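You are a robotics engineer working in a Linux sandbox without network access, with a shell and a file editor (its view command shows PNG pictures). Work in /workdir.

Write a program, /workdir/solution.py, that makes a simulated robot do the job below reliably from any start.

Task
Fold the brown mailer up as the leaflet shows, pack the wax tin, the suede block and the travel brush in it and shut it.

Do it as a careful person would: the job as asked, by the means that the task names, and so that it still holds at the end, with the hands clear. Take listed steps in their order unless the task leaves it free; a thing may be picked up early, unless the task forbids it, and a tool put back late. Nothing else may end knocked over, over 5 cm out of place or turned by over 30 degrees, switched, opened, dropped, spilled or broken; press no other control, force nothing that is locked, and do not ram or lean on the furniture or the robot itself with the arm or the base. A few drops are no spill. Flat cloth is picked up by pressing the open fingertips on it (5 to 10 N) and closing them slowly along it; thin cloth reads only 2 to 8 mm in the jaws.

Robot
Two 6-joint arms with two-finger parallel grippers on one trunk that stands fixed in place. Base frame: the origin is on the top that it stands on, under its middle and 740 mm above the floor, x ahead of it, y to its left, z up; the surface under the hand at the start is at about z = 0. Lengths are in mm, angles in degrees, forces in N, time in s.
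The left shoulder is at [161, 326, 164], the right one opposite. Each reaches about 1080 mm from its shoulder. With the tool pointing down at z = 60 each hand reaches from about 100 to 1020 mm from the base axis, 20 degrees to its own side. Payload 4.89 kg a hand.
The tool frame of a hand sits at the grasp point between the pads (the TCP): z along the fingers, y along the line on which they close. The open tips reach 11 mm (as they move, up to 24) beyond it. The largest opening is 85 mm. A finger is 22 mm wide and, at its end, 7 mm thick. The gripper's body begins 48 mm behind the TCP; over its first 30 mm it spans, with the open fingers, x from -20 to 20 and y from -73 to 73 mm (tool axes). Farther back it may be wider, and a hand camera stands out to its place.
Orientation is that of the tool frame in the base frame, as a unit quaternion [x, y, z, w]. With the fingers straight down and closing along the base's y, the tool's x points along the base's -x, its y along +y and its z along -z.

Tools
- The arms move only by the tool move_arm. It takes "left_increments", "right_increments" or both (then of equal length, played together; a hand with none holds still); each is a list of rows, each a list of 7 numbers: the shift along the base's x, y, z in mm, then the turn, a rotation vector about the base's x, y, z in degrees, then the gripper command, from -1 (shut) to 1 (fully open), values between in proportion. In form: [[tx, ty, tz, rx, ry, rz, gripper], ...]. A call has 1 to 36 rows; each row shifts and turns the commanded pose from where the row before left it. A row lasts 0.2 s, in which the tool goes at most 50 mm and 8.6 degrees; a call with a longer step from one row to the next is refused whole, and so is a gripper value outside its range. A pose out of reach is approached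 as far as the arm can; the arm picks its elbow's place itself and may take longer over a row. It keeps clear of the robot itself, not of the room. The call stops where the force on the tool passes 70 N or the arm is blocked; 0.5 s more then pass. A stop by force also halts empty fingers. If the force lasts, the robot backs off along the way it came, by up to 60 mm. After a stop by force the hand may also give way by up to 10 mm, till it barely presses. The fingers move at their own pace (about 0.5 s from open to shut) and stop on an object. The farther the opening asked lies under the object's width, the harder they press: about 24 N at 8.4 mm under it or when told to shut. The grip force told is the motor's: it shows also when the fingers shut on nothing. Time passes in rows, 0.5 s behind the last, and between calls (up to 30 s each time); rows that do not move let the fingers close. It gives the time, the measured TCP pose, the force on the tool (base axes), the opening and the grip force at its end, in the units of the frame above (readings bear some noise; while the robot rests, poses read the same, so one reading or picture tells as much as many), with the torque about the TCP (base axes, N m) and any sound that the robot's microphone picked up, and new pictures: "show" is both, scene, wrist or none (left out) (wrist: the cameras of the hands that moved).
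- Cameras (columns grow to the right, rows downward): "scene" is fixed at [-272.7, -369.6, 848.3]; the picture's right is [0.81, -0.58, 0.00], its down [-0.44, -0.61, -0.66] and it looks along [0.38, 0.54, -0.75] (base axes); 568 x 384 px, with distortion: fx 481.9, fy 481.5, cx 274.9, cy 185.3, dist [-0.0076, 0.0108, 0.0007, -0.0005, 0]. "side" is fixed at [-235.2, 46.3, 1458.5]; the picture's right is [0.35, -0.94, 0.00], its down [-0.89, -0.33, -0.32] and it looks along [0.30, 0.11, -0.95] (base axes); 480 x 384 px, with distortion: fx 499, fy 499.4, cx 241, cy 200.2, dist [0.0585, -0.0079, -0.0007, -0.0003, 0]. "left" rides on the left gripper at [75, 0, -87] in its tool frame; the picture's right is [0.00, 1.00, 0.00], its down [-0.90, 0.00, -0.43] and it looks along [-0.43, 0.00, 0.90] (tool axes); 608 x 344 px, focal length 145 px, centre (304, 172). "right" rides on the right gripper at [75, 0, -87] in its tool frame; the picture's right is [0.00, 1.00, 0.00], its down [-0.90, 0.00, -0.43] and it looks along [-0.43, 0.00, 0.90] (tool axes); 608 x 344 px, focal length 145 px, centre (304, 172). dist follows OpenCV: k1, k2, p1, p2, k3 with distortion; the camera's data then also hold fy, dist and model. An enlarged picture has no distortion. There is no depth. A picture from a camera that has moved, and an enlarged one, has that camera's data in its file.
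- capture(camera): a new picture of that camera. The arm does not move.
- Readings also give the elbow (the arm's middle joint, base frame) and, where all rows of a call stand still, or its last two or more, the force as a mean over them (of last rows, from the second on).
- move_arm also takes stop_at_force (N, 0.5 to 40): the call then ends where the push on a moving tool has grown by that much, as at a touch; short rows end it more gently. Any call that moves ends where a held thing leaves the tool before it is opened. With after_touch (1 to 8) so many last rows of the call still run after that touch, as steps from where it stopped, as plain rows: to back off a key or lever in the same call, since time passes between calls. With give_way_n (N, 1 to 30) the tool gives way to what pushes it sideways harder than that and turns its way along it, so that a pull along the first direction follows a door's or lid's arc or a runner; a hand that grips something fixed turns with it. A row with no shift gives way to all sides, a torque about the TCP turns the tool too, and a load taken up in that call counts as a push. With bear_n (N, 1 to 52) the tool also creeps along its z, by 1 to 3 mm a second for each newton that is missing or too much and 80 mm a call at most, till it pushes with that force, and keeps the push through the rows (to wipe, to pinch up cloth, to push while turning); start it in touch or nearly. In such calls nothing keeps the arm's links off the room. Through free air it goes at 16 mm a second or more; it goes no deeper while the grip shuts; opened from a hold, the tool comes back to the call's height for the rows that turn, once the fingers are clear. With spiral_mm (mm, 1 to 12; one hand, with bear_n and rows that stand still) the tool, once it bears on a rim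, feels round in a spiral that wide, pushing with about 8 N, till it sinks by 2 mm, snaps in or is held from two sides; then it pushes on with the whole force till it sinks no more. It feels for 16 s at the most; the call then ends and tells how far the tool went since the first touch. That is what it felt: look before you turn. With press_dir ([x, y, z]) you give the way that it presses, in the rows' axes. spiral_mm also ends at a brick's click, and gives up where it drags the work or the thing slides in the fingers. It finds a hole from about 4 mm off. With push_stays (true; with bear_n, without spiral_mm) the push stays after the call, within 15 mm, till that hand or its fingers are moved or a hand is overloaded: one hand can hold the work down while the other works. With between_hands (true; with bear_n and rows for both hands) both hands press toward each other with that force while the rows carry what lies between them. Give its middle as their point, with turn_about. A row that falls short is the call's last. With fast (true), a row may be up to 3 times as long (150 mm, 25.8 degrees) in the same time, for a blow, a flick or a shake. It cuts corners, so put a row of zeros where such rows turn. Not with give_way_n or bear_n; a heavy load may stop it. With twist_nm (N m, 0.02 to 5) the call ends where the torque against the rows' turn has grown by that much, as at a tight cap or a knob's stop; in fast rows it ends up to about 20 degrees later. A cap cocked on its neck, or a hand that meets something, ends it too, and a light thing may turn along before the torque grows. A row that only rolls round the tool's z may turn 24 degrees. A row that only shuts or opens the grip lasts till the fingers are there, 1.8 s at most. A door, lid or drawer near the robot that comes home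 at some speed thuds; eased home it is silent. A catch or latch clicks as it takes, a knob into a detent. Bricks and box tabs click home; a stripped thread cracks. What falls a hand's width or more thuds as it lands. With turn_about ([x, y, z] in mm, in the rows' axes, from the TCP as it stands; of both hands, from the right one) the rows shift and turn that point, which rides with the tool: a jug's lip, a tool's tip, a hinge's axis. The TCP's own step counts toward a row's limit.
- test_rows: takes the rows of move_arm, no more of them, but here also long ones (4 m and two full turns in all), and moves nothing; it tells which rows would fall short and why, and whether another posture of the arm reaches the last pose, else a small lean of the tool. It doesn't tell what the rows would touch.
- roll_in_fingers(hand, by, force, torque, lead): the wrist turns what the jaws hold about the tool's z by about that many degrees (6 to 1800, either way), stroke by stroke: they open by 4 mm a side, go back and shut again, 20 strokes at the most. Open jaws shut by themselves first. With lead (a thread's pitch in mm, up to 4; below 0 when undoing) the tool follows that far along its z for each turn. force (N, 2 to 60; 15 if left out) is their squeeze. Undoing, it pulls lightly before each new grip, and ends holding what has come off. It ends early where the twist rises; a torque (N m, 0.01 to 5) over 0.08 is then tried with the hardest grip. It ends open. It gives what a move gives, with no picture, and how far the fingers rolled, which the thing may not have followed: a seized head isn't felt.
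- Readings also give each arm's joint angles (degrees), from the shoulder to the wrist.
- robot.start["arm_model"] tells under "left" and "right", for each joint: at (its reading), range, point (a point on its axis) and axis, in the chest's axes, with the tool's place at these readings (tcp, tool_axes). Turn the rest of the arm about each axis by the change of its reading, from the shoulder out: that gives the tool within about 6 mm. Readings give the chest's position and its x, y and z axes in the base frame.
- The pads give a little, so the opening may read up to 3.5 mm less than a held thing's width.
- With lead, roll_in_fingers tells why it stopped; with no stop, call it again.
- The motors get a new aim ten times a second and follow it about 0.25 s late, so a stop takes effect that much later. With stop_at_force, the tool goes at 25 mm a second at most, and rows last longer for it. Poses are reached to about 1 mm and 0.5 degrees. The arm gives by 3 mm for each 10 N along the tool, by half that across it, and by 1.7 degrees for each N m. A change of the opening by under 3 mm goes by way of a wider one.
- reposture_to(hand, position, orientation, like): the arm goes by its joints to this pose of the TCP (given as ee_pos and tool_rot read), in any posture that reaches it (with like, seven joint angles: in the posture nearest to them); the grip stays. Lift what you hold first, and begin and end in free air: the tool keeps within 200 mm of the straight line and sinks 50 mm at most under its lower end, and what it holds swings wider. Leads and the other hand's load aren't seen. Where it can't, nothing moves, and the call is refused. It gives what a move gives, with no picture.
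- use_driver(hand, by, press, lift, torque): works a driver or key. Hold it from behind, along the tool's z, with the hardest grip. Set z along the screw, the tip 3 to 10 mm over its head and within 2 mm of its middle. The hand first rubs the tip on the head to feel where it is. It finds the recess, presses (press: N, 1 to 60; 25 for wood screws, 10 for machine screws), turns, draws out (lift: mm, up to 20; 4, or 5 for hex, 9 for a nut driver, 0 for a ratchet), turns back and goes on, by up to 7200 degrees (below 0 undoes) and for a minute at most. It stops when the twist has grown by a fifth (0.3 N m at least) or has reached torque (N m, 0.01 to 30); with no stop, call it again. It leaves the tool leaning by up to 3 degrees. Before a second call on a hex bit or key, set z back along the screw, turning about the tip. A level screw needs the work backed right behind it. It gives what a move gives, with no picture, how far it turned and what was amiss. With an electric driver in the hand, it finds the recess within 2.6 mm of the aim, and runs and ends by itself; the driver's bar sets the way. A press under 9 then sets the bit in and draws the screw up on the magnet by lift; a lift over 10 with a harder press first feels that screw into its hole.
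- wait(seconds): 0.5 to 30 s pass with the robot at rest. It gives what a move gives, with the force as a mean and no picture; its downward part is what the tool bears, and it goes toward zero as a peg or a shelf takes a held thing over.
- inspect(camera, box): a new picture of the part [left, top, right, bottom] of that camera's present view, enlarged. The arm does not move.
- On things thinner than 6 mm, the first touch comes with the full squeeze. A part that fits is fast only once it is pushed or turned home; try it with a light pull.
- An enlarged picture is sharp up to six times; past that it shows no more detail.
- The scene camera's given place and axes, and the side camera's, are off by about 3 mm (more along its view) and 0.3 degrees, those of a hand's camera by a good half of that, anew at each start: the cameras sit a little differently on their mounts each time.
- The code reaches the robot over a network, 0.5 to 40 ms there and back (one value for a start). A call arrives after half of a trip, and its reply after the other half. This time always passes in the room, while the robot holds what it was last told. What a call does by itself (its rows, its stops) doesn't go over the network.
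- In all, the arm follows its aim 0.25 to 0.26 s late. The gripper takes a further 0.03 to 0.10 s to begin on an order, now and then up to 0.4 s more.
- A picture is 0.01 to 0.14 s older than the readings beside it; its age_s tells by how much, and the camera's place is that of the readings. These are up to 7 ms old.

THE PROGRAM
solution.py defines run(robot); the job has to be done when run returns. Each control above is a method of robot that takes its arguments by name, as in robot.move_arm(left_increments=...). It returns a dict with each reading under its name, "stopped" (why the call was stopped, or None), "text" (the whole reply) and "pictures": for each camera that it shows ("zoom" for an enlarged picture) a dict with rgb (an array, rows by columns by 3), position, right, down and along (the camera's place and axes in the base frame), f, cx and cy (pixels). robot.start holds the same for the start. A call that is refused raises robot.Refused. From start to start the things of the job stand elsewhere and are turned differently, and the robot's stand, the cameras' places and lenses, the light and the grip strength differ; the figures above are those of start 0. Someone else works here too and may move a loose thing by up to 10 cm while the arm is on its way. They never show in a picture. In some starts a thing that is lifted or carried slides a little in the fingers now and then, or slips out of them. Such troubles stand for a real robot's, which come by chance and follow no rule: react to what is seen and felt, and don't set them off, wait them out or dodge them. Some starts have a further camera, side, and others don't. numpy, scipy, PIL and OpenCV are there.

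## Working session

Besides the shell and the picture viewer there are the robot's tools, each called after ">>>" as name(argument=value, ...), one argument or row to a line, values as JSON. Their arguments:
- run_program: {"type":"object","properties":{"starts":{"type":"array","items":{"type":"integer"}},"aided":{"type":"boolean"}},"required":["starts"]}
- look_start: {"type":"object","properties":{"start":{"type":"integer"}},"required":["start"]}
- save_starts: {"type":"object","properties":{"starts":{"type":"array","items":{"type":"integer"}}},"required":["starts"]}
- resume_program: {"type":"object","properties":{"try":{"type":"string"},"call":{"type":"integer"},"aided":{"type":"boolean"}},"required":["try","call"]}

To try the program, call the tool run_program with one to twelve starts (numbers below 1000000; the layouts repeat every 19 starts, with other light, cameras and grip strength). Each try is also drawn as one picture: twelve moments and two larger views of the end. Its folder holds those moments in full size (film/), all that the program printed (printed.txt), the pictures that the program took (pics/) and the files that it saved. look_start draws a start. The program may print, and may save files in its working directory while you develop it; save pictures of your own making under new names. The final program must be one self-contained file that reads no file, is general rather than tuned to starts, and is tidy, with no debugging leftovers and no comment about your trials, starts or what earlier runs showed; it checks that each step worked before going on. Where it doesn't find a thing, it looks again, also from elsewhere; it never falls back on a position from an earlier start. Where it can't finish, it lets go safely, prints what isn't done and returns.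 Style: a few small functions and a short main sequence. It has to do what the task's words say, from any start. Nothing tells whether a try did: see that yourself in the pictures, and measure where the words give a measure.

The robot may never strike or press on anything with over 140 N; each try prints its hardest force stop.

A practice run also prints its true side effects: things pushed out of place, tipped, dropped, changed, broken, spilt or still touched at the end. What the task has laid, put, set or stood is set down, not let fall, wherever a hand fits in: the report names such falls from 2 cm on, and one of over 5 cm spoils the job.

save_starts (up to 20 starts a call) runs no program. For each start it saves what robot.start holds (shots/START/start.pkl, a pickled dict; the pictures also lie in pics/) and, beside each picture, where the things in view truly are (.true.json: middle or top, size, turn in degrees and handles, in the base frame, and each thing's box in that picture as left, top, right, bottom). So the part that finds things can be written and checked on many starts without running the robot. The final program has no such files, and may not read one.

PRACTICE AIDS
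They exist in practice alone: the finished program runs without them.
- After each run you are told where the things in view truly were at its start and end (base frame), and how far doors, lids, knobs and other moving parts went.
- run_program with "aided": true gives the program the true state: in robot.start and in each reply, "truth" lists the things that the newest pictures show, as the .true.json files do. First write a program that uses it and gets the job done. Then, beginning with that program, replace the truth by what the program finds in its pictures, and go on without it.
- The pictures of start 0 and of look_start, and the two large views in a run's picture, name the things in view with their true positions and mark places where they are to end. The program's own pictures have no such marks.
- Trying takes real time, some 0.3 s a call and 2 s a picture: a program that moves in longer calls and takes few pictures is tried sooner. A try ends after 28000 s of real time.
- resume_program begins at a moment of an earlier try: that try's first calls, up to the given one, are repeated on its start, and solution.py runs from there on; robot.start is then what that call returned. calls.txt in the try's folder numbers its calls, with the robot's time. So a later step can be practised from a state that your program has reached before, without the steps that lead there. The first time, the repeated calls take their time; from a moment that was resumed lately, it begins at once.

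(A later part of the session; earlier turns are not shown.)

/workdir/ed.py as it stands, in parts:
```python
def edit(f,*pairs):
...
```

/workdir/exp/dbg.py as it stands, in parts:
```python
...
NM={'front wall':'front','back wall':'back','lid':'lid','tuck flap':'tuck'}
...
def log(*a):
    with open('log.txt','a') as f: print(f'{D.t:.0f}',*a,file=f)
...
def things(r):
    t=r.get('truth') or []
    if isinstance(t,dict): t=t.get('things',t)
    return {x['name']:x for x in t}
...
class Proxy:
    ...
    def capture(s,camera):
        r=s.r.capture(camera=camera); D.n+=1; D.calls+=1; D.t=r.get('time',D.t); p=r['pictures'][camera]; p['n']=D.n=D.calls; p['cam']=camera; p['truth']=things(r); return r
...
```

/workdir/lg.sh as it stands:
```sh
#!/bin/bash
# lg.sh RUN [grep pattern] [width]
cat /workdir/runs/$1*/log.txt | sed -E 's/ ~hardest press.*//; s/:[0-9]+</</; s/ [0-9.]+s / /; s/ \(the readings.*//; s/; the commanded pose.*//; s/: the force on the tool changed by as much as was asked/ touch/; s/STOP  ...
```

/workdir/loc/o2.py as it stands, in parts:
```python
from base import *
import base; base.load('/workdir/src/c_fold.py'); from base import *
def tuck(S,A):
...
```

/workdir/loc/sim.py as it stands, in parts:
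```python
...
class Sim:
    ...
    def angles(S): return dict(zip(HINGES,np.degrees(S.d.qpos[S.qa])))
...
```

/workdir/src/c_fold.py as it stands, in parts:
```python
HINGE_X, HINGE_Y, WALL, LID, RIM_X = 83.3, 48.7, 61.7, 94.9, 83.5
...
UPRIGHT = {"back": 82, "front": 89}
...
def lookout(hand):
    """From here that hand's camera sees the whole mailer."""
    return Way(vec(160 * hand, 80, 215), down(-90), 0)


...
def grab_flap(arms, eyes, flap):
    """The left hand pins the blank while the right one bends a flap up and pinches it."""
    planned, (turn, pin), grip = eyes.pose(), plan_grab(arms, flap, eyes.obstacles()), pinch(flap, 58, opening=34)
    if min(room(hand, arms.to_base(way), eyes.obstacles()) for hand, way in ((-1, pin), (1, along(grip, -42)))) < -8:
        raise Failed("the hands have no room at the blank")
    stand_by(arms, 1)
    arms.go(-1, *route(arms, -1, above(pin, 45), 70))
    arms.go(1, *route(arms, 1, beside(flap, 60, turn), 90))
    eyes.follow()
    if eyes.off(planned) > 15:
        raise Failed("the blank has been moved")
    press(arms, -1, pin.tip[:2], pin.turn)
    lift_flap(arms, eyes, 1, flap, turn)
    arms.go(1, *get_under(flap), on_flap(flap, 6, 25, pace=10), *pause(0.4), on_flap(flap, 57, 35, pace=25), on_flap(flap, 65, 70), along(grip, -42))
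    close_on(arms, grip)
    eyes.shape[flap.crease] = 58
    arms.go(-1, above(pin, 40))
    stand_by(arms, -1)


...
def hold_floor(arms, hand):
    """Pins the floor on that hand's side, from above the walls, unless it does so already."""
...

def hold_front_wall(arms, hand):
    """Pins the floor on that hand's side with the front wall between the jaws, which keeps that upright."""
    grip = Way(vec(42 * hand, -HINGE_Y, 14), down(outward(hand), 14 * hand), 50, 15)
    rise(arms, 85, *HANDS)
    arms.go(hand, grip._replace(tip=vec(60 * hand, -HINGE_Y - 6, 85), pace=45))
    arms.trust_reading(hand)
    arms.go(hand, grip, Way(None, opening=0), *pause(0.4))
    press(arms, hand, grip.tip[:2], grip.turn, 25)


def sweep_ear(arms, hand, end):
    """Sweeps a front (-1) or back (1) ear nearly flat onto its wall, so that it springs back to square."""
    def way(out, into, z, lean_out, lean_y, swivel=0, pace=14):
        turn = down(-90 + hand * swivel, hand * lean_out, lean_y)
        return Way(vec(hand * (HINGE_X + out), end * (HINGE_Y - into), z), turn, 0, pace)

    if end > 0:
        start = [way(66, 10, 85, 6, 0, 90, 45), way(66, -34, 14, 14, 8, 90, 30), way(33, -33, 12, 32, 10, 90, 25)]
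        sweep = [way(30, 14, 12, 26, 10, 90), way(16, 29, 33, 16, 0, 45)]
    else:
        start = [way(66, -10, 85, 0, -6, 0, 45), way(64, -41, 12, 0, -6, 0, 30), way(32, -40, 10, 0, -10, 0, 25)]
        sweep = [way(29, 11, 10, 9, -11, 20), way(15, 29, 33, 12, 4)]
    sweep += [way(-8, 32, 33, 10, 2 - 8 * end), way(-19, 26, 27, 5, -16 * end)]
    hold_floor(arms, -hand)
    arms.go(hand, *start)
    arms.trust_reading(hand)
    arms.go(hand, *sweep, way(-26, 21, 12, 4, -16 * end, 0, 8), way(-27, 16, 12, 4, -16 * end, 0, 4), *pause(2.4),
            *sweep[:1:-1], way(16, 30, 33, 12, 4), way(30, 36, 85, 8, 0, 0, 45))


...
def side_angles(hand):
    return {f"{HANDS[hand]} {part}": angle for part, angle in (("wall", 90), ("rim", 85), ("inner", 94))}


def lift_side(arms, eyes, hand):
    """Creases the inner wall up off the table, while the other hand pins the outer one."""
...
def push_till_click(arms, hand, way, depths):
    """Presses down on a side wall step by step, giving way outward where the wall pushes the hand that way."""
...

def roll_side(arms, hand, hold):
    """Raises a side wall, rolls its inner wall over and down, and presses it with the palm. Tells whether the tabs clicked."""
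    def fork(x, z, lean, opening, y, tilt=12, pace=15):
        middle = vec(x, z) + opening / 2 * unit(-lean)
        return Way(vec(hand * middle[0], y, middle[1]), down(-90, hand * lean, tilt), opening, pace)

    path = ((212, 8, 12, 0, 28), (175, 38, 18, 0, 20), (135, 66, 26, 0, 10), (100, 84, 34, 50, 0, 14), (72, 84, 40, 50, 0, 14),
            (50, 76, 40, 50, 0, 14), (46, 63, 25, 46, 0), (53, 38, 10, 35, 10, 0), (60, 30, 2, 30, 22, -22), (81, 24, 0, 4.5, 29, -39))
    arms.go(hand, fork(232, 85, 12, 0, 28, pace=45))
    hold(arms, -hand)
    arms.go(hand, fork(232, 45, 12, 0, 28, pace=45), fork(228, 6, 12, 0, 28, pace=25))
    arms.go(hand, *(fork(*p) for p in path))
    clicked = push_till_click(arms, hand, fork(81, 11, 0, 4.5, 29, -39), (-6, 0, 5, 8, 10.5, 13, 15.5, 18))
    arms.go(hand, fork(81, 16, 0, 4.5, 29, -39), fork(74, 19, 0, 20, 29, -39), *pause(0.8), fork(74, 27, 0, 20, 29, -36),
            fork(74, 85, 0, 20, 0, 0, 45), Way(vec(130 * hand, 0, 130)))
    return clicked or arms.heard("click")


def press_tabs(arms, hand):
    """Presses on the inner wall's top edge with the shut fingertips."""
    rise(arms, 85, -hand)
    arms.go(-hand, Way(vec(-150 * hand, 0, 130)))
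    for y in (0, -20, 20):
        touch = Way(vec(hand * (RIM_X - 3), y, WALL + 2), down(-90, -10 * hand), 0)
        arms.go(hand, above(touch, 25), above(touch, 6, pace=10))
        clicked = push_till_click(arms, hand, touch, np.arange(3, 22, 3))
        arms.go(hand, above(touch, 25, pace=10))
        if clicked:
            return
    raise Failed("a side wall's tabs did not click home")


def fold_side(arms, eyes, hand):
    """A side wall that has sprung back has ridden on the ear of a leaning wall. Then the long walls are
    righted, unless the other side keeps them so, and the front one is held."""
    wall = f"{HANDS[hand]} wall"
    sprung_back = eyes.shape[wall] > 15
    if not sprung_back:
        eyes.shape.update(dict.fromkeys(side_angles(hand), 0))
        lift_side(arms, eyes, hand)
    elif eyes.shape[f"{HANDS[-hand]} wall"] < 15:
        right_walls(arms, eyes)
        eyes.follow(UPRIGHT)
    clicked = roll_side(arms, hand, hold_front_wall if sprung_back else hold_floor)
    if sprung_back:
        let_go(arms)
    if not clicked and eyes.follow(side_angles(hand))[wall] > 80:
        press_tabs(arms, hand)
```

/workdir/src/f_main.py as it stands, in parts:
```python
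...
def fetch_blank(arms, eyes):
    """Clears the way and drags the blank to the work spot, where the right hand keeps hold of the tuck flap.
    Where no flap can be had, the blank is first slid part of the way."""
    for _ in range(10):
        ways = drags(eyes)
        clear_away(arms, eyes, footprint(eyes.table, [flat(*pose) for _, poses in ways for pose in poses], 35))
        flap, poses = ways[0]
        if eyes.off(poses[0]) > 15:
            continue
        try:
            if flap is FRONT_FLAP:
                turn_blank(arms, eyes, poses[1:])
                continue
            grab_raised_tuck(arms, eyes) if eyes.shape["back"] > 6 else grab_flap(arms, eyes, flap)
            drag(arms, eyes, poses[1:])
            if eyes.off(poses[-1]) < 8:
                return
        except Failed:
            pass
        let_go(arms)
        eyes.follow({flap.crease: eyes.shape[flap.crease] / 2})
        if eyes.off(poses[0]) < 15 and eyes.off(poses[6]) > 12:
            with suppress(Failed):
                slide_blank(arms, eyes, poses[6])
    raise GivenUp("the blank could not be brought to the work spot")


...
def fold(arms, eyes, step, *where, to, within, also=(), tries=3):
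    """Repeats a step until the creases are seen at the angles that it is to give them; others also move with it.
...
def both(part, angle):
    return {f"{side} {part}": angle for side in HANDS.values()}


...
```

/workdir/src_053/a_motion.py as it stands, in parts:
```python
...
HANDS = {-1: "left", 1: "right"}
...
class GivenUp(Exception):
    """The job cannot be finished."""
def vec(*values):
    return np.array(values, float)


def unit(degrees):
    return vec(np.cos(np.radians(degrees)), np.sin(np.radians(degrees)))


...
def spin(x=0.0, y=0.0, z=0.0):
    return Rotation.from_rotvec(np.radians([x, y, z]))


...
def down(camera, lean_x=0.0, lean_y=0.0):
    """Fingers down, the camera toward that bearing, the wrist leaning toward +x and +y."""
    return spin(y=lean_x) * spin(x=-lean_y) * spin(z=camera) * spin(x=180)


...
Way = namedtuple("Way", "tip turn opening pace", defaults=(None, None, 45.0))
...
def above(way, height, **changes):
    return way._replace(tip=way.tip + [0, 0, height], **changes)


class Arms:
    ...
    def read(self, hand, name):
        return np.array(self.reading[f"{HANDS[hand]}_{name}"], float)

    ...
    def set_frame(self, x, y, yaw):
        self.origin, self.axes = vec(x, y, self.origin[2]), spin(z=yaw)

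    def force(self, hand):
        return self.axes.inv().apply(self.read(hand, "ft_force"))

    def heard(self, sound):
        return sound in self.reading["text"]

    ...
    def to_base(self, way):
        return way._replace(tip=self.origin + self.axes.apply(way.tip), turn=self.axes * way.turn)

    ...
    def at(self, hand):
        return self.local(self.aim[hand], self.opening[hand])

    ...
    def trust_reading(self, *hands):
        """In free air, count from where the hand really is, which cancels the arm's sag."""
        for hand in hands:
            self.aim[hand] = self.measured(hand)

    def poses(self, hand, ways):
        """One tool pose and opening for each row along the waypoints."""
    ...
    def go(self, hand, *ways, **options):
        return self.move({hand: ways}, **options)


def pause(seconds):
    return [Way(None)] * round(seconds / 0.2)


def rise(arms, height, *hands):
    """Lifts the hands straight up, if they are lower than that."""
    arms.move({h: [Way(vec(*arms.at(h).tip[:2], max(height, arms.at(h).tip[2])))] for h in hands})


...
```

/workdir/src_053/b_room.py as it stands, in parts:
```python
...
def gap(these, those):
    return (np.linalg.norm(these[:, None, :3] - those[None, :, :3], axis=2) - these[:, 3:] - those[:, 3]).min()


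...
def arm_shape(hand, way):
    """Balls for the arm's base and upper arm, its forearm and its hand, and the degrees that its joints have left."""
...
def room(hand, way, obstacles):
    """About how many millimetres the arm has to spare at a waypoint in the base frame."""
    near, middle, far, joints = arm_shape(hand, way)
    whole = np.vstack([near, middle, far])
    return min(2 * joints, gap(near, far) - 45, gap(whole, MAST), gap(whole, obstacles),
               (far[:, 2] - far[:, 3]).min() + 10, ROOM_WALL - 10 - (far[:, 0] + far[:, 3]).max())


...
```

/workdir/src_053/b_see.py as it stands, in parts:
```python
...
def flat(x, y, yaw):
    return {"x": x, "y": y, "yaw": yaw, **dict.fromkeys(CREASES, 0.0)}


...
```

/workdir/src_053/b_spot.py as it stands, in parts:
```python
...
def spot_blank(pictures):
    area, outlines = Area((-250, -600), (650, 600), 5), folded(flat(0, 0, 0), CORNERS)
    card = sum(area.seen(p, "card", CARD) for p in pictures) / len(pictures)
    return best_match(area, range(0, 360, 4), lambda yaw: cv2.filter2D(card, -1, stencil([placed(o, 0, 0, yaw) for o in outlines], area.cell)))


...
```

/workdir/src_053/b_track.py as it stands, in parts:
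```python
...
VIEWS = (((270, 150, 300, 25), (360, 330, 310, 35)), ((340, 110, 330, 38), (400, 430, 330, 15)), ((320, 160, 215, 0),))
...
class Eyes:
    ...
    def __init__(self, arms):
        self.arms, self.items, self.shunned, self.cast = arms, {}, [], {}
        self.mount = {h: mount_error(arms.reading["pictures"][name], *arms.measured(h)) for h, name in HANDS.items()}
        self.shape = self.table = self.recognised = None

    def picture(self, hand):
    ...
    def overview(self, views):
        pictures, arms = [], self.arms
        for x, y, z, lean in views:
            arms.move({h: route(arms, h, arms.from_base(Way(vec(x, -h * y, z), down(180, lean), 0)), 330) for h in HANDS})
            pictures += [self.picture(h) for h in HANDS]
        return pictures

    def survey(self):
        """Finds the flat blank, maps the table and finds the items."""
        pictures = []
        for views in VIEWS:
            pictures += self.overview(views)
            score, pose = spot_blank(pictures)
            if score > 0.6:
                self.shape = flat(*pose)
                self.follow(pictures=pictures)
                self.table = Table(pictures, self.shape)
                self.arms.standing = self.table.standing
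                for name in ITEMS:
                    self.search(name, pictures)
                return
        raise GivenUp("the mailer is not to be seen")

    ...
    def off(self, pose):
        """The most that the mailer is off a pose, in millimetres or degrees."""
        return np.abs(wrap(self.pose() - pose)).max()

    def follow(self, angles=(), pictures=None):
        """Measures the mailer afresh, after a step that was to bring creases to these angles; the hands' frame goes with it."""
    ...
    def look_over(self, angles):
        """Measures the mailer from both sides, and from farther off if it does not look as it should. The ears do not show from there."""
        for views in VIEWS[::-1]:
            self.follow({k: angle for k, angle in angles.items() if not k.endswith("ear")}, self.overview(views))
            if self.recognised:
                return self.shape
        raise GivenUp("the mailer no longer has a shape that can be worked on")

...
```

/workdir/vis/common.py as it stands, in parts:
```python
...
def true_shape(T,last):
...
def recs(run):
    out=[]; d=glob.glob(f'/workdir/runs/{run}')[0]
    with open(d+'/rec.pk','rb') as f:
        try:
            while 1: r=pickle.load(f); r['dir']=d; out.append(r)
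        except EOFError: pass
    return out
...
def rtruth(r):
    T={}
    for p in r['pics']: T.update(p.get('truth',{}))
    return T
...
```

```bash
cd /workdir; ./lg.sh 055_start419 '.' 170 | grep -v -E 'pick|set_down|lower|stand_by|overview' | sed -n 1,70p
```

```text
0 mount {-1: array([ 0.7, -0.7, -3.7]), 1: array([ 3.3, -0.3,  0. ])}
10 SEE survey<run p2 [132 63 274] 754/818 err[-0.1  0.3  0.1]
10 SEARCH survey<run p6 wax tin [  85. -280.    0.] sc[0.45] err[4. 6. 0.] z9
10 SEARCH survey<run p6 suede block [ 25. 265. 150.] sc[0.3] err[ 1. -4. 10.] z8
10 SEARCH survey<run p6 travel brush [ 285. -270.  120.] sc[0.55] err[-4.  8. -2.] z11
68   c32 grab_flap<fetch_blank L[27 133 49]
76   c33 grab_flap<fetch_blank R[110 272 90]
79   c34 grab_flap<fetch_blank R[29 277 59]
79 SEE grab_flap<fetch_blank p35 [132 63 274] 18/56 err[  -0.1 -112.9   43. ]
80   c37 press<grab_flap L[27 134 12]
82   c38 press<grab_flap L[27 135 4] e[0. 0.3 10.2] lF[-5 -6 26]
83   c39 bear<press L[27 135 4] e[0.1 0.3 12.2] lF[-3 -4 27]
83   c40 lift_flap<grab_flap lF[-4 -3 29] R[30 277 41]
83 SEE lift_flap<grab_flap p41 [132 63 274] 6/28 err[  -0.3 -113.1   43. ] tuck=0(0)
85   c43 catch_edge<lift_flap lF[-4 -4 28] R[30 276 3]
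86   c44 catch_edge<lift_flap lF[-4 -4 28] R[29 278 2] e[-0.9 0.3 4.6] rF[0 -3 9]
88   c45 catch_edge<lift_flap lF[-4 -4 29] R[29 272 2] e[-0.7 3.3 4.6] rF[-1 3 7]
91   c46 catch_edge<lift_flap lF[-4 -3 29] R[30 243 46]
92   c47 lift_flap<grab_flap lF[-4 -4 29] R[29 280 43]
92 SEE lift_flap<grab_flap p48 [132 63 274] 9/34 err[  -0.3 -113.3   43. ] tuck=0(0)
94   c50 catch_edge<lift_flap lF[-4 -2 28] R[30 280 4]
95   c51 catch_edge<lift_flap lF[-4 -4 28] R[30 278 2] e[0.3 0.6 5. ] rF[3 4 9]
96   c52 catch_edge<lift_flap lF[-4 -4 29] R[30 268 2] e[-0.3 0.4 5.2] rF[1 3 8]
100   c53 catch_edge<lift_flap lF[-4 -4 28] R[30 237 45]
100   c54 lift_flap<grab_flap lF[-4 -4 28] R[30 276 44]
100 SEE lift_flap<grab_flap p55 [132 63 274] 6/33 err[  -0.3 -113.3   42.5] tuck=0(0)
102   c57 catch_edge<lift_flap lF[-4 -4 28] R[31 275 6] e[1. -2.3 1.9]
104   c58 catch_edge<lift_flap lF[-4 -3 28] R[30 277 1] e[-0.5 -0.5 4.3] rF[3 -6 14]
105   c59 catch_edge<lift_flap lF[-4 -4 28] R[29 272 2] e[-1.5 3.9 4.4] rF[2 5 11]
108   c60 catch_edge<lift_flap lF[-4 -3 28] R[29 243 44]
109   c61 lift_flap<grab_flap lF[-4 -3 28] R[30 277 41]
109 SEE lift_flap<grab_flap p62 [132 63 274] 6/31 err[  -0.5 -113.3   42.5] tuck=0(0)
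111   c64 catch_edge<lift_flap lF[-5 -3 29] R[29 278 3]
112   c65 catch_edge<lift_flap lF[-3 -4 28] R[29 278 1] e[-0.8 0.1 5.3] rF[-1 -2 11]
114   c66 catch_edge<lift_flap lF[-4 -3 29] R[30 270 2] e[-0.2 2.6 5.9] rF[2 4 10]
117   c67 catch_edge<lift_flap lF[-4 -3 29] R[29 240 44]
118   c68 lift_flap<grab_flap lF[-4 -3 28] R[31 277 40]
118 SEE lift_flap<grab_flap p69 [132 63 274] 7/29 err[  -0.5 -113.5   42.5] tuck=0(0)
120   c71 catch_edge<lift_flap lF[-4 -4 28] R[31 277 4]
121   c72 catch_edge<lift_flap lF[-3 -3 28] R[30 277 1] e[0.4 -0.1 5.9] rF[6 -4 15]
122   c73 catch_edge<lift_flap lF[-4 -4 28] R[29 270 2] e[-1.1 3.2 6.3] rF[0 6 12]
126   c74 catch_edge<lift_flap lF[-3 -2 27] R[29 240 44]
127   c75 lift_flap<grab_flap lF[-3 -3 28] R[30 277 41]
127 SEE lift_flap<grab_flap p76 [132 63 274] 12/37 err[  -1.2 -113.7   42.5] tuck=0(0)
127 FAILED lift_flap<grab_flap the tuck flap would not lift
129   c78 let_go<fetch_blank lF[-3 -3 27] R[30 277 87]
130   c79 let_go<fetch_blank lF[-2 -3 28] R[29 278 130]
131   c80 let_go<fetch_blank L[18 127 36]
132   c81 let_go<fetch_blank L[19 126 131]
132 SEE fetch_blank<fold_back_wall p82 [132 63 274] 18/80 err[  -0.3 -113.1   42.5] tuck=0(0)
144   c85 slide_blank<fetch_blank R[24 -32 10] e[-0.8 -1.9 2.3]
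145   c86 slide_blank<fetch_blank R[24 -32 10] e[-0.5 -1.7 9. ] ~right hand out of reach, approached as far as the arm can: row 2 (row 2: the arm would meet the robot's b
145 FAILED slide_blank<fetch_blank out of reach
153   c88 grab_flap<fetch_blank L[29 135 50]
161   c89 grab_flap<fetch_blank R[112 273 89]
164   c90 grab_flap<fetch_blank R[31 279 58]
164 SEE grab_flap<fetch_blank p91 [132 63 274] 19/55 err[  -0.3 -113.1   42.5]
165   c93 press<grab_flap L[28 136 14]
167   c94 press<grab_flap L[27 135 4] e[0. -0.2 10.1] lF[-5 -4 31]
168   c95 lift_flap<grab_flap lF[-5 -4 32] R[30 278 40]
168 SEE lift_flap<grab_flap p96 [132 63 274] 7/27 err[  -0.3 -113.1   42.5] tuck=0(0)
170   c98 catch_edge<lift_flap lF[-5 -4 32] R[30 279 2]
171   c99 catch_edge<lift_flap lF[-5 -4 31] R[30 279 2] e[0.1 1.1 4.4] rF[0 4 8]
172   c100 catch_edge<lift_flap lF[-4 -4 31] R[30 270 2] e[-0.1 1.4 4.6] rF[1 4 10]
175   c101 catch_edge<lift_flap lF[-5 -4 32] R[31 238 44]
176   c102 lift_flap<grab_flap lF[-4 -5 31] R[31 277 41]
176 SEE lift_flap<grab_flap p103 [132 63 274] 8/27 err[  -0.3 -113.1   42.5] tuck=0(0)
178   c105 catch_edge<lift_flap lF[-6 -4 31] R[31 276 4]
179   c106 catch_edge<lift_flap lF[-4 -4 31] R[30 278 2] e[-0.1 0. 5.1] rF[2 -6 13]
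180   c107 catch_edge<lift_flap lF[-4 -4 31] R[29 271 2] e[-0.7 3.3 5.3] rF[0 5 10]
```

```bash
cd /workdir && for s in 424 443; do echo == $s; ./lg.sh 055_start$s 'PEEK|FAIL|SEE (fold_side|look_over)|roll_side<.*o[4-8]\.|click' 150 | awk '$1>215' | grep -v 'push_till_click<roll_side.*o[0-9.]*$' | head -50; done; ./lg.sh 055_start443 'push_till' 150 | tail -16
```

```text
== 424
250 PEEK before [77.9, 69.3, 0.4, 1.0, None, None] [-1.  0.  0.] [-6. -3. 32.]
266   c144 roll_side<roll_side lF[-6 1 22] R[84 26 28] e[1. -2.7 4.2] rF[7 -6 9] o6.4
275 PEEK ('rolled', False) [78.5, 69.4, 49.1, 33.7, 0.0, -0.0] [-1. -0. -0.] [-4.  2. 22.]
275 SEE fold_side<fold p152 [248 -17 -84] 214/247 err[-1.7  0.5 -0.2] Rw=44(49) Rr=80(34) Ri=94(70)
286 SEE look_over<fold p160 [246 -19 -84] 408/539 err[ 0.2 -1.3 -0.1] front=79 back=68 Rw=46(49) Rr=81(34) Ri=94(70)
311 SEE fold_side<fold p169 [247 -18 -85] 214/278 err[-0.6 -0.2 -0.3] front=89(88) back=81(82)
311 PEEK before [88.3, 81.9, None, None, 0.0, -0.0] [-1. -0.  1.] [-1. -2. 21.]
328   c179 roll_side<roll_side lF[-2 0 26] R[82 27 27] e[-1.1 -2.2 3.3] rF[-3 -4 4] o6.7
339 PEEK ('rolled', False) [90.1, 79.4, 49.6, 38.8, 0.2, -0.0] [-0. -0.  0.] [-0.  1. 24.]
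344 SEE fold_side<fold p193 [248 -17 -84] 449/500 err[-0.  -0.2 -0.1] Rw=48(50) Rr=83(39) Ri=94(70)
353 SEE look_over<fold p200 [248 -18 -85] 468/520 err[ 0.6 -1.2 -0.2] front=89 back=78 Rw=48(50) Rr=43(39) Ri=94(70)
378 SEE fold_side<fold p209 [249 -18 -85] 251/282 err[0.5 0.  0.1] front=89(88) back=81(82)
378 PEEK before [88.3, 81.9, None, None, 0.3, -0.0] [-1.  0. -0.] [-3. -2. 22.]
395   c219 roll_side<roll_side lF[0 -1 26] R[81 28 26] e[-1.8 -1.4 2.3] rF[-4 -4 5] o6.4
405 PEEK ('rolled', False) [90.0, 80.7, 89.7, 73.5, 0.2, -0.0] [0. 0. 1.] [ 2.  0. 23.]
409 SEE fold_side<fold p232 [250 -17 -85] 445/482 err[0.3 0.2 0.3] Rw=94(90) Rr=84(73) Ri=94(106)
415   c237 push_till_click<press_tabs R[80 1 64] e[-0.2 0.5 3.3] rF[2 0 9]
415   c238 push_till_click<press_tabs R[80 0 64] e[-0.3 0.1 6. ] rF[2 -4 17]
416   c239 push_till_click<press_tabs R[80 0 63] e[-0.4 0.2 8.8] rF[4 -6 24]
417   c240 push_till_click<press_tabs R[80 0 63] e[-1. 0.3 11.6] rF[3 -6 32]
418   c241 push_till_click<press_tabs R[80 1 63] e[-1. 0.8 14.1] rF[0 -8 40]
419   c242 push_till_click<press_tabs R[80 1 63] e[-1.3 0.9 17. ] rF[4 -6 48] ~heard: click
438 PEEK before [88.3, 82.0, None, None, 0.3, 1.5] [ 7. -6. 32.] [-1.  0. -0.]
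454   c268 roll_side<roll_side L[-83 28 28] e[0.5 -0.7 3.9] lF[0 -3 6] o6.6 rF[1 -2 23]
455   c269 push_till_click<roll_side L[-83 29 21] e[0.5 0.3 3.9] lF[-3 0 6] o6.6 rF[2 -2 22]
456   c270 push_till_click<roll_side L[-83 29 17] e[0.4 -0.2 5.7] lF[1 -1 13] o6.6 rF[3 -2 23]
457   c271 push_till_click<roll_side L[-83 28 14] e[0.6 -0.6 8.5] lF[0 -1 20] o6.6 rF[2 -2 22]
458   c272 push_till_click<roll_side L[-83 28 14] e[0.5 -0.8 11. ] lF[-1 0 28] o6.6 rF[2 -2 24]
459   c273 push_till_click<roll_side L[-83 28 13] e[0.3 -1.1 12.8] lF[-1 -1 34] o6.6 rF[2 -2 22] ~heard: click
462 PEEK ('rolled', True) [88.3, 82.3, 89.5, 85.3, None, 86.6] [ 4. -2. 24.] [-0. -1.  0.]
== 443
257 PEEK before [77.2, 68.6, 0.3, 0.8, None, None] [ 0. -0. -0.] [-5. -2. 29.]
274   c146 roll_side<roll_side lF[-7 -1 27] R[83 27 28] e[-0.3 -1.9 3.6] rF[1 -4 7] o6.1
284 PEEK ('rolled', False) [78.4, 68.7, 49.9, 35.8, 0.6, -0.0] [ 0. -0. -0.] [-4. -0. 26.]
284 SEE fold_side<fold p156 [247 -18 -85] 204/218 err[ 0.1 -0.4  0.4] Rw=49(50) Rr=85(36) Ri=92(71)
296 SEE look_over<fold p164 [247 -18 -85] 480/543 err[0.9 0.2 0.4] front=78 back=69 Rw=48(50) Rr=55(36) Ri=94(71)
322 SEE fold_side<fold p173 [247 -18 -85] 250/289 err[ 0.8 -0.3  0.2] front=88(88) back=82(82)
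322 PEEK before [88.1, 82.0, None, None, 0.4, -0.0] [1. 1. 0.] [-3. -4. 23.]
339   c182 roll_side<roll_side lF[-2 -1 22] R[81 26 28] e[-2.6 -2.7 4.5] rF[-4 -4 5] o6.7
349 PEEK ('rolled', False) [89.8, 80.2, 50.4, 40.0, 0.3, -0.0] [ 0.  0. -0.] [-1. -0. 22.]
355 SEE fold_side<fold p196 [249 -15 -85] 442/484 err[ 0.2 -1.3  0.1] Rw=50(50) Rr=84(40) Ri=94(70)
364 SEE look_over<fold p203 [250 -17 -85] 474/523 err[1.3 0.  0.3] front=88 back=78 Rw=49(50) Rr=49(40) Ri=94(70)
390 SEE fold_side<fold p212 [251 -17 -85] 247/280 err[0.9 0.1 0.4] front=87(88) back=82(82)
390 PEEK before [88.1, 82.0, None, None, 0.1, -0.0] [-1.  0. -0.] [-3. -4. 25.]
407   c221 roll_side<roll_side lF[-3 -2 27] R[81 27 27] e[-2.5 -2.3 3.5] rF[-5 -4 6] o6.3
419 PEEK ('rolled', False) [89.6, 80.7, 50.4, 42.2, 0.2, -0.0] [ 1.  1. -0.] [-2. -2. 27.]
424 SEE fold_side<fold p235 [254 -15 -85] 440/492 err[ 0.1 -0.9 -0.1] Rw=49(50) Rr=85(42) Ri=95(68)
434 SEE look_over<fold p242 [254 -15 -85] 476/547 err[ 0.5 -0.5 -0.1] front=88 back=78 Rw=48(50) Rr=59(42) Ri=94(68)
460 SEE fold_side<fold p251 [255 -15 -85] 253/292 err[ 0.5 -0.4  0.5] front=88(88) back=82(82)
460 PEEK before [88.1, 82.0, None, None, 0.1, -0.0] [-0.  0.  0.] [-1. -2. 25.]
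477   c260 roll_side<roll_side lF[-3 -1 24] R[80 28 28] e[-3.5 -1.1 3.9] rF[-4 -3 5] o6.5
488 PEEK ('rolled', False) [89.6, 81.1, 89.7, 76.3, 0.1, -0.0] [ 0. -0. -0.] [ 2. -0. 20.]
493 SEE fold_side<fold p274 [257 -13 -85] 437/497 err[ 0.  -1.1  0.4] Rw=50(50) Rr=80(42) Ri=94(68)
502 SEE look_over<fold p281 [258 -14 -85] 480/532 err[ 0.8 -0.6  0.4] front=88 back=80 Rw=49(50) Rr=53(42) Ri=94(68)
408   c222 push_till_click<roll_side lF[-2 -3 28] R[81 28 21] e[-2.7 -1.3 4.5] rF[-2 0 7] o6.3
409   c223 push_till_click<roll_side lF[-1 -2 27] R[81 28 16] e[-2.3 -1.1 5.2] rF[-2 0 12] o6.3
410   c224 push_till_click<roll_side lF[-2 -3 27] R[81 27 15] e[-2.4 -1.5 9.3] rF[3 0 23] o6.3
411   c225 push_till_click<roll_side lF[-2 -4 30] R[81 27 15] e[-2.5 -1.7 11.8] rF[-1 -2 30] o6.7
412   c226 push_till_click<roll_side lF[-1 -2 25] R[81 27 14] e[-2.4 -1.8 13.2] rF[-2 -1 34] o6.7
413   c227 push_till_click<roll_side lF[-2 -2 25] R[81 27 13] e[-2.5 -2. 15.1] rF[-2 0 41] o6.7
414   c228 push_till_click<roll_side lF[-2 -2 26] R[81 27 13] e[-2.6 -2.2 17.1] rF[0 -1 49] o6.7
414   c229 push_till_click<roll_side lF[-3 -3 28] R[81 27 12] e[-2.5 -2.5 19.2] rF[1 -1 54] o6.7
478   c261 push_till_click<roll_side lF[-2 0 24] R[80 29 22] e[-3.3 0. 5. ] rF[-4 1 8] o6.5
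480   c262 push_till_click<roll_side lF[-4 -2 25] R[80 28 17] e[-3.2 -1.1 5.6] rF[-1 -1 11] o6.5
480   c263 push_till_click<roll_side lF[-2 -1 24] R[80 28 15] e[-3. -1.3 9.5] rF[-2 -3 23] o6.5
481   c264 push_till_click<roll_side lF[-2 -1 24] R[80 27 14] e[-2.9 -1.7 11.4] rF[-1 -1 28] o7.0
482   c265 push_till_click<roll_side lF[-1 -1 23] R[80 27 14] e[-3. -1.9 13.3] rF[-4 -3 34] o7.0
483   c266 push_till_click<roll_side lF[-3 0 24] R[80 27 14] e[-2.8 -2.1 15.5] rF[-5 -3 42] o7.0
483   c267 push_till_click<roll_side lF[-1 -1 22] R[80 27 13] e[-2.9 -2.2 17.6] rF[-2 -5 49] o7.0
484   c268 push_till_click<roll_side lF[-3 -1 24] R[80 26 12] e[-2.9 -2.6 19.1] rF[-3 -3 55] o7.0
```

```bash
cd /workdir && ./lg.sh 055_start419 '.' 200 | awk '$1>=10 && $1<80' | cut -c1-190; cd vis; python3 - <<'E'
from common import *
for r in recs('055_start419')[:9]:
    T=rtruth(r); s=true_shape(T,flat(132,63,-86)); print(r['kind'],round(r['t']),r['pics'][0]['n'],vec(s['x'],s['y'],s['yaw']),len(T))
E
```

```text
10   c4 overview<survey L[360 329 310] R[359 -329 309]
10 SEE survey<run p2 [132 63 274] 754/818 err[-0.1  0.3  0.1]
10 SEARCH survey<run p6 wax tin [  85. -280.    0.] sc[0.45] err[4. 6. 0.] z9
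10 SEARCH survey<run p6 suede block [ 25. 265. 150.] sc[0.3] err[ 1. -4. 10.] z8
10 SEARCH survey<run p6 travel brush [ 285. -270.  120.] sc[0.55] err[-4.  8. -2.] z11
15   c7 stand_by<pick R[328 184 280]
21   c8 pick<transfer L[-205 -95 67]
21 LOOK relocate<pick p9 suede block [ 22.5 264.  141.5] sc[1.07, 1.24] err[-1.5 -5.   1.5] z8
22   c10 pick<transfer L[-204 -98 44]
22 LOOK pick<transfer p11 suede block [ 20.  263.  141.5] sc[1.07, 1.23] err[-4.  -6.   1.5] z8
26   c12 pick<transfer L[-207 -95 26] e[2.3 -0.8 5. ] o58.0
30   c13 set_down<transfer L[-200 222 26] e[2.9 -0.4 4.6] o58.0
31   c14 lower<set_down L[-200 223 25] e[3. -0. 6.3] lF[1 -2 7] o58.0
32   c15 lower<set_down L[-201 223 24] e[2. 0.3 26.2] o58.0 STOP row 2 (left hand) touch
34   c16 set_down<transfer L[-200 223 87] o66.7
34 SEE set_down<transfer p17 [132 63 274] 10/33 err[   0.  -112.9   43. ]
34 LOOK set_down<transfer p17 suede block [341.  277.5  -1.5] sc[1.01, 1.19] err[ 0.  -4.5 -1.5] z8
42   c19 stand_by<pick L[-172 220 280]
47   c20 pick<transfer R[348 131 67]
47 LOOK relocate<pick p21 travel brush [ 288.5 -280.5  121.5] sc[0.54, 0.66] err[-0.5 -2.5 -0.5] z11
49   c22 pick<transfer R[356 131 37] o54.2
49 LOOK pick<transfer p23 travel brush [ 288.5 -280.5  121.5] sc[0.39, 0.48] err[-0.5 -2.5 -0.5] z11
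52   c24 pick<transfer R[354 133 21] o27.9
54   c25 set_down<transfer R[377 184 23] o27.9
55   c26 lower<set_down R[377 181 19] o27.9
56   c27 lower<set_down R[378 181 6] e[0.7 -0.6 7.5] o27.9 STOP row 5 (right hand) touch
58   c28 set_down<transfer R[376 181 81] o36.7
58 SEE set_down<transfer p29 [132 63 274] 21/80 err[  -0.2 -112.7   43. ]
58 LOOK set_down<transfer p29 travel brush [ 338.  -300.1   90. ] sc[0.67, 0.83] err[-1.  -2.1  0. ] z11
65   c31 stand_by<grab_flap R[326 185 279]
68   c32 grab_flap<fetch_blank L[27 133 49]
76   c33 grab_flap<fetch_blank R[110 272 90]
79   c34 grab_flap<fetch_blank R[29 277 59]
79 SEE grab_flap<fetch_blank p35 [132 63 274] 18/56 err[  -0.1 -112.9   43. ]
follow 10 2 [131.9  63.1 -86. ] 19
close 21 9 [132.   63.2 -86. ] 16
close 22 11 [132.   63.2 -86. ] 16
follow 34 17 [ 244.8   71.3 -128.9] 16
close 34 17 [ 244.8   71.3 -128.9] 16
close 47 21 [ 245.    71.1 -128.9] 16
close 49 23 [ 245.    71.1 -128.9] 16
follow 58 29 [ 244.5   71.1 -128.9] 16
close 58 29 [ 244.5   71.1 -128.9] 16
```

View /workdir/runs/055_start419/film.png

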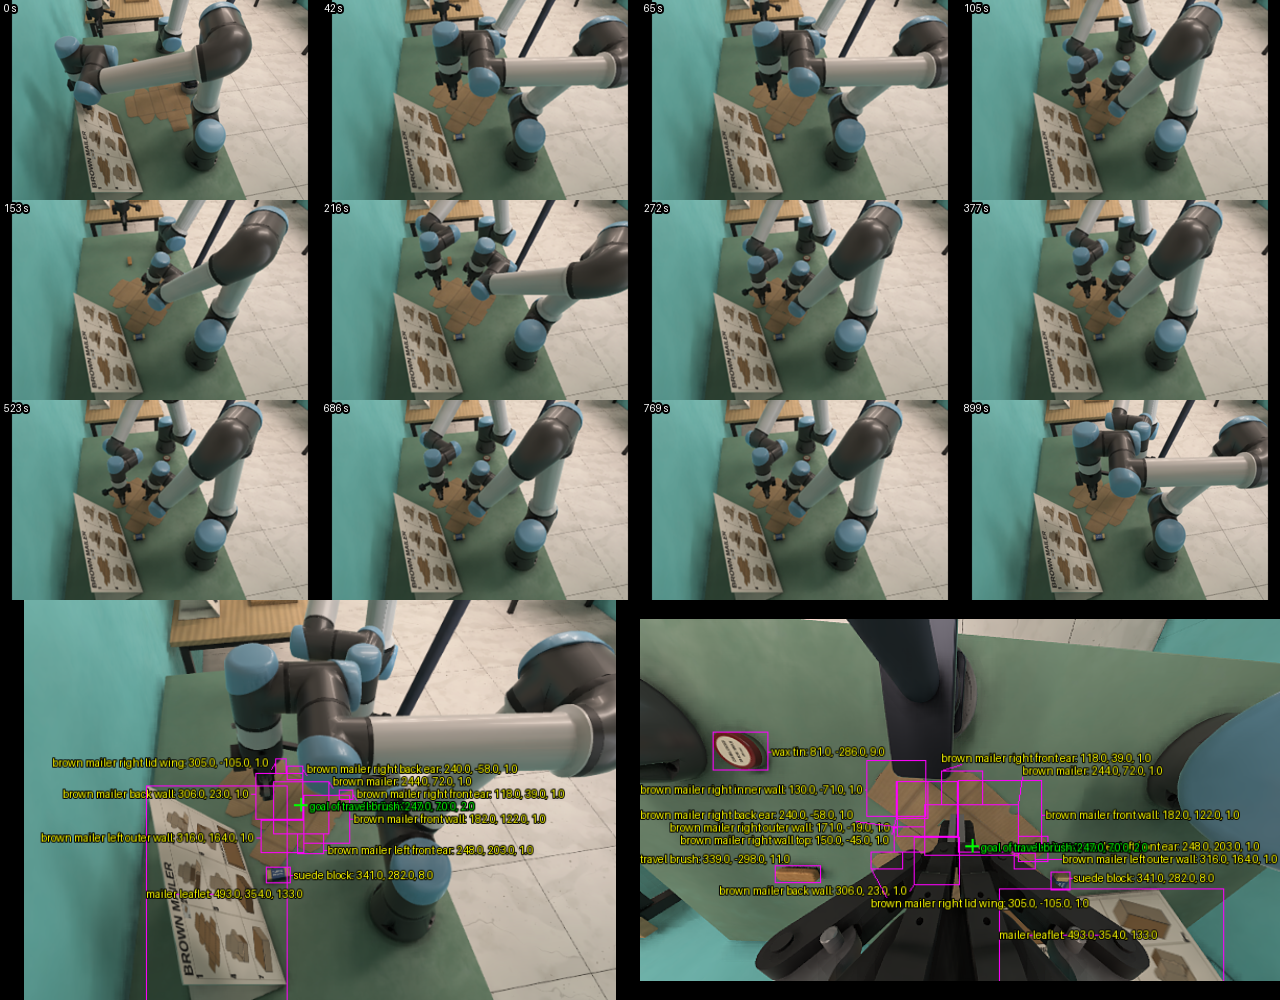

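```bash
cd /workdir && PYTHONPATH=. python3 - <<'E'
from ed import edit
import re
s=open('src/c_fold.py').read()
a=s.index('def hold_front_wall'); b=s.index('def sweep_ear'); s=s[:a]+s[b:]
a=s.index('def roll_side'); b=s.index('def press_tabs')
s=s[:a]+'''def draw_ear_down(arms, hand, end):
    """Pinches a front (-1) or back (1) ear and draws it down, which holds its wall upright."""
    grip = Way(vec(hand * HINGE_X, 25 * end, 22), down(-90), 30, 20)
    rise(arms, 85, hand)
    arms.go(hand, above(grip, 63, pace=45))
    arms.trust_reading(hand)
    arms.go(hand, grip, Way(None, opening=0), *pause(0.4), Way(grip.tip - (0, 7 * end, 16), pace=3))


def push_home(arms, hand, way, ends):
    """Presses a rolled side wall down. If it rides on the ear of a leaning wall, the other hand rights the walls at these ends."""
    depths = (-6, 0, 5, 8, 10.5, 13, 15.5, 18)
    clicked = push_till_click(arms, hand, way, depths)
    for end in ends:
        if not clicked:
            arms.go(hand, above(way, 2, pace=5))
            draw_ear_down(arms, -hand, end)
            clicked = arms.heard("click") or push_till_click(arms, hand, way, depths[1:])
            arms.go(-hand, Way(None, opening=30), *pause(0.4), above(arms.at(-hand), 80, opening=30, pace=25))
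    return clicked


def roll_side(arms, hand, ends):
    """Raises a side wall, rolls its inner wall over and down, and presses it with the palm. Tells whether the tabs clicked."""
    def fork(x, z, lean, opening, y, tilt=12, pace=15):
        middle = vec(x, z) + opening / 2 * unit(-lean)
        return Way(vec(hand * middle[0], y, middle[1]), down(-90, hand * lean, tilt), opening, pace)

    path = ((212, 8, 12, 0, 28), (175, 38, 18, 0, 20), (135, 66, 26, 0, 10), (100, 84, 34, 50, 0, 14), (72, 84, 40, 50, 0, 14),
            (50, 76, 40, 50, 0, 14), (46, 63, 25, 46, 0), (53, 38, 10, 35, 10, 0), (60, 30, 2, 30, 22, -22), (81, 24, 0, 4.5, 29, -39))
    arms.go(hand, fork(232, 85, 12, 0, 28, pace=45))
    hold_floor(arms, -hand)
    arms.go(hand, fork(232, 45, 12, 0, 28, pace=45), fork(228, 6, 12, 0, 28, pace=25))
    arms.go(hand, *(fork(*p) for p in path))
    clicked = push_home(arms, hand, fork(81, 11, 0, 4.5, 29, -39), ends)
    arms.go(hand, fork(81, 16, 0, 4.5, 29, -39), fork(74, 19, 0, 20, 29, -39), *pause(0.8), fork(74, 27, 0, 20, 29, -36),
            fork(74, 85, 0, 20, 0, 0, 45), Way(vec(130 * hand, 0, 130)))
    return clicked or arms.heard("click")


'''+s[b:]
a=s.index('def fold_side')
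s=s[:a]+'''def fold_side(arms, eyes, hand):
    wall, bare_ears = f"{HANDS[hand]} wall", (1, -1) if eyes.shape[f"{HANDS[-hand]} wall"] < 15 else ()
    if eyes.shape[wall] < 15:
        eyes.shape.update(dict.fromkeys(side_angles(hand), 0))
        lift_side(arms, eyes, hand)
    if not roll_side(arms, hand, bare_ears) and eyes.follow(side_angles(hand))[wall] > 80:
        press_tabs(arms, hand)
'''
s=s.replace("arms.go(-hand, Way(vec(-150 * hand, 0, 130)))","arms.go(-hand, Way(vec(-150 * hand, 0, 130), None, 0))")
open('src/c_fold.py','w').write(s)
edit('b_track.py',
('''        for views in VIEWS[::-1]:
            self.follow({k: angle for k, angle in angles.items() if not k.endswith("ear")}, self.overview(views))
            if self.recognised:
''','''        angles = {k: angle for k, angle in angles.items() if not k.endswith("ear")}
        for views in VIEWS[::-1]:
            pictures = self.overview(views)
            self.follow(angles, pictures)
            if not self.recognised and self.shape["back"] < 30:
                self.seek_blank(pictures)
            if self.recognised:
'''),
('''            score, pose = spot_blank(pictures)
            if score > 0.6:
                self.shape = flat(*pose)
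                self.follow(pictures=pictures)
                self.table''','''            if self.seek_blank(pictures):
                self.table'''),
('''    def survey(self):''','''    def seek_blank(self, pictures):
        """Seeks the blank all over the table, and tells whether the pictures show it."""
        score, pose = spot_blank(pictures)
        if score > 0.6:
            self.shape.update(zip(("x", "y", "yaw"), pose))
            self.follow(pictures=pictures)
        return score > 0.6

    def survey(self):'''),
('''        self.shape = self.table = self.recognised = None
''','''        self.shape, self.table, self.recognised = flat(0, 0, 0), None, False
'''))
edit('f_main.py',
('''        flap, poses = ways[0]
''','''        flap, poses = ways[0]
        if not eyes.recognised:
            eyes.look_over({k: eyes.shape[k] for k in ("front", "tuck") if eyes.shape[k] > 5})
'''))
E
for p in 'grab_flap<' 'set_down<' 'fetch_blank<' 'slide_blank<' 'turn_blank<'; do echo $p; cat runs/05[03]_*/log.txt runs/044_*/log.txt | sed -E 's/:[0-9]+</</' | grep " SEE $p" | grep -oE ' [0-9]+/[0-9]+ ' | tr -d '\n' | cut -c1-700; echo; done
cd vis; python3 - <<'E'
from common import *
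class A(Arms):
    def __init__(s): s.origin,s.axes=vec(0,0,0),spin()
for pose in ((240,-16,-90),(262,-10,-82),(215,-35,-98),(198,-37,-90)):
    a=A(); a.set_frame(*pose)
    R=a.to_base(Way(vec(83.25,29,13),down(-90,0,-39),4.5)); ob=np.vstack(arm_shape(1,R)[:3])
    out=[]
    for y,z in((25,85),(25,6),(-25,85),(-25,6)):
        L=a.to_base(Way(vec(-83.3,y,z),down(-90),0)); out.append((round(room(-1,L,ob)),round(gap(np.vstack(arm_shape(-1,L)[:3]),ob))))
    print(pose,out)
E
```

```text
grab_flap<
 165/182  175/180  162/163  163/165  174/179  230/232  152/156  178/179  177/186  187/191  151/153  178/188  127/161  224/229  136/137  175/179  153/174  183/184  163/176  181/185  137/163  176/178  171/179  149/161  148/162  172/184  223/230  155/155  157/188  156/157  158/163  203/233  136/153  162/183  193/193  128/161  152/180  133/140  183/183  179/181  171/174  171/181  155/158 

set_down<
 277/287  266/315  194/197  286/298  360/399  363/389  368/406  237/299  137/137  351/376  379/400  378/399  307/326  361/384  208/240  384/406  294/358  380/406  316/373  368/402  210/249  380/400  232/259  374/397  158/165  359/505  287/360  362/439  377/407  291/430  308/410  296/324  237/239  362/388  393/411  373/413  233/278  194/233  352/384  246/284  368/395  371/408  175/184  416/506  334/390  341/412  377/446  374/413  92/92  93/93  445/532  344/383  355/412  386/432  330/396  376/430  59/60  73/75  60/60  397/452  355/394  362/401  390/484  389/414  391/428  368/389  395/419  382/398  171/178  264/273  310/427  341/388  366/391  357/397  240/242  275/288  260/264  252/273  264/369

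fetch_blank<
 59/59 

slide_blank<
 211/222 

turn_blank<
 251/268  250/266  184/213  220/263  264/273  201/262  231/266 

(240, -16, -90) [(80, 80), (38, 38), (66, 66), (18, 18)]
(262, -10, -82) [(80, 80), (38, 38), (66, 66), (18, 18)]
(215, -35, -98) [(80, 80), (38, 38), (66, 66), (18, 18)]
(198, -37, -90) [(80, 80), (38, 38), (66, 66), (18, 18)]
```

```bash
cd /workdir && PYTHONPATH=. python3 - <<'E'
from ed import edit
edit('c_fold.py',("    if eyes.off(planned) > 15:\n","    if eyes.off(planned) > 15 or not eyes.recognised:\n"))
edit('f_main.py',("        if eyes.off(poses[0]) < 15 and eyes.off(poses[6]) > 12:","        if eyes.recognised and eyes.off(poses[0]) < 15 and eyes.off(poses[6]) > 12:"))
E
cat > exp/front.py <<'E'

import os
START=int(os.getcwd().split('start')[-1])
def peek(tag,arms):
    T={}
    for c in('left','right'): T.update(things(arms.robot.r.capture(camera=c)))
    P={NM[n[13:]]:t['now'] for n,t in T.items() if 'now' in t and n[13:] in NM}
    log('PEEK',tag,[P.get(k) for k in('front','back','right wall','right rim','left wall','left rim')],arms.force(1).round(),arms.force(-1).round())
_roll=roll_side; _dr=draw_ear_down
def roll_side(arms,hand,hold):
    peek('before',arms); r=_roll(arms,hand,hold); peek(('rolled',r),arms); return r
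def draw_ear_down(arms,hand,end):
    _dr(arms,hand,end); peek(('drawn',end),arms)
def fold_tray(arms,eyes):
    if START==443: eyes.shape['x']+=60; eyes.shape['y']+=-90; eyes.shape['yaw']+=-40; arms.set_frame(*eyes.pose())
    fold(arms, eyes, fold_back_wall, to={"back": 81, "lid": -38}, within=14, also={"tuck": 40, **both("back ear", -12)}, tries=4)
    fold(arms, eyes, fold_front_wall, to={"front": 88}, within=14, also=both("front ear", -15))
    for hand in (1, -1):
        fold(arms, eyes, fold_ears, hand, to={f"{HANDS[hand]} {wall} ear": 90 for wall in ("front", "back")}, within=20)
    hold_floor(arms,-1); arms.go(1,lookout(1))
    for hand in (1, -1):
        fold(arms, eyes, fold_side, hand, to=side_angles(hand), within=14, also=UPRIGHT, tries=3)
    raise GivenUp('exp')
E
./b.sh exp/front.py
```

```text
(no output)
```

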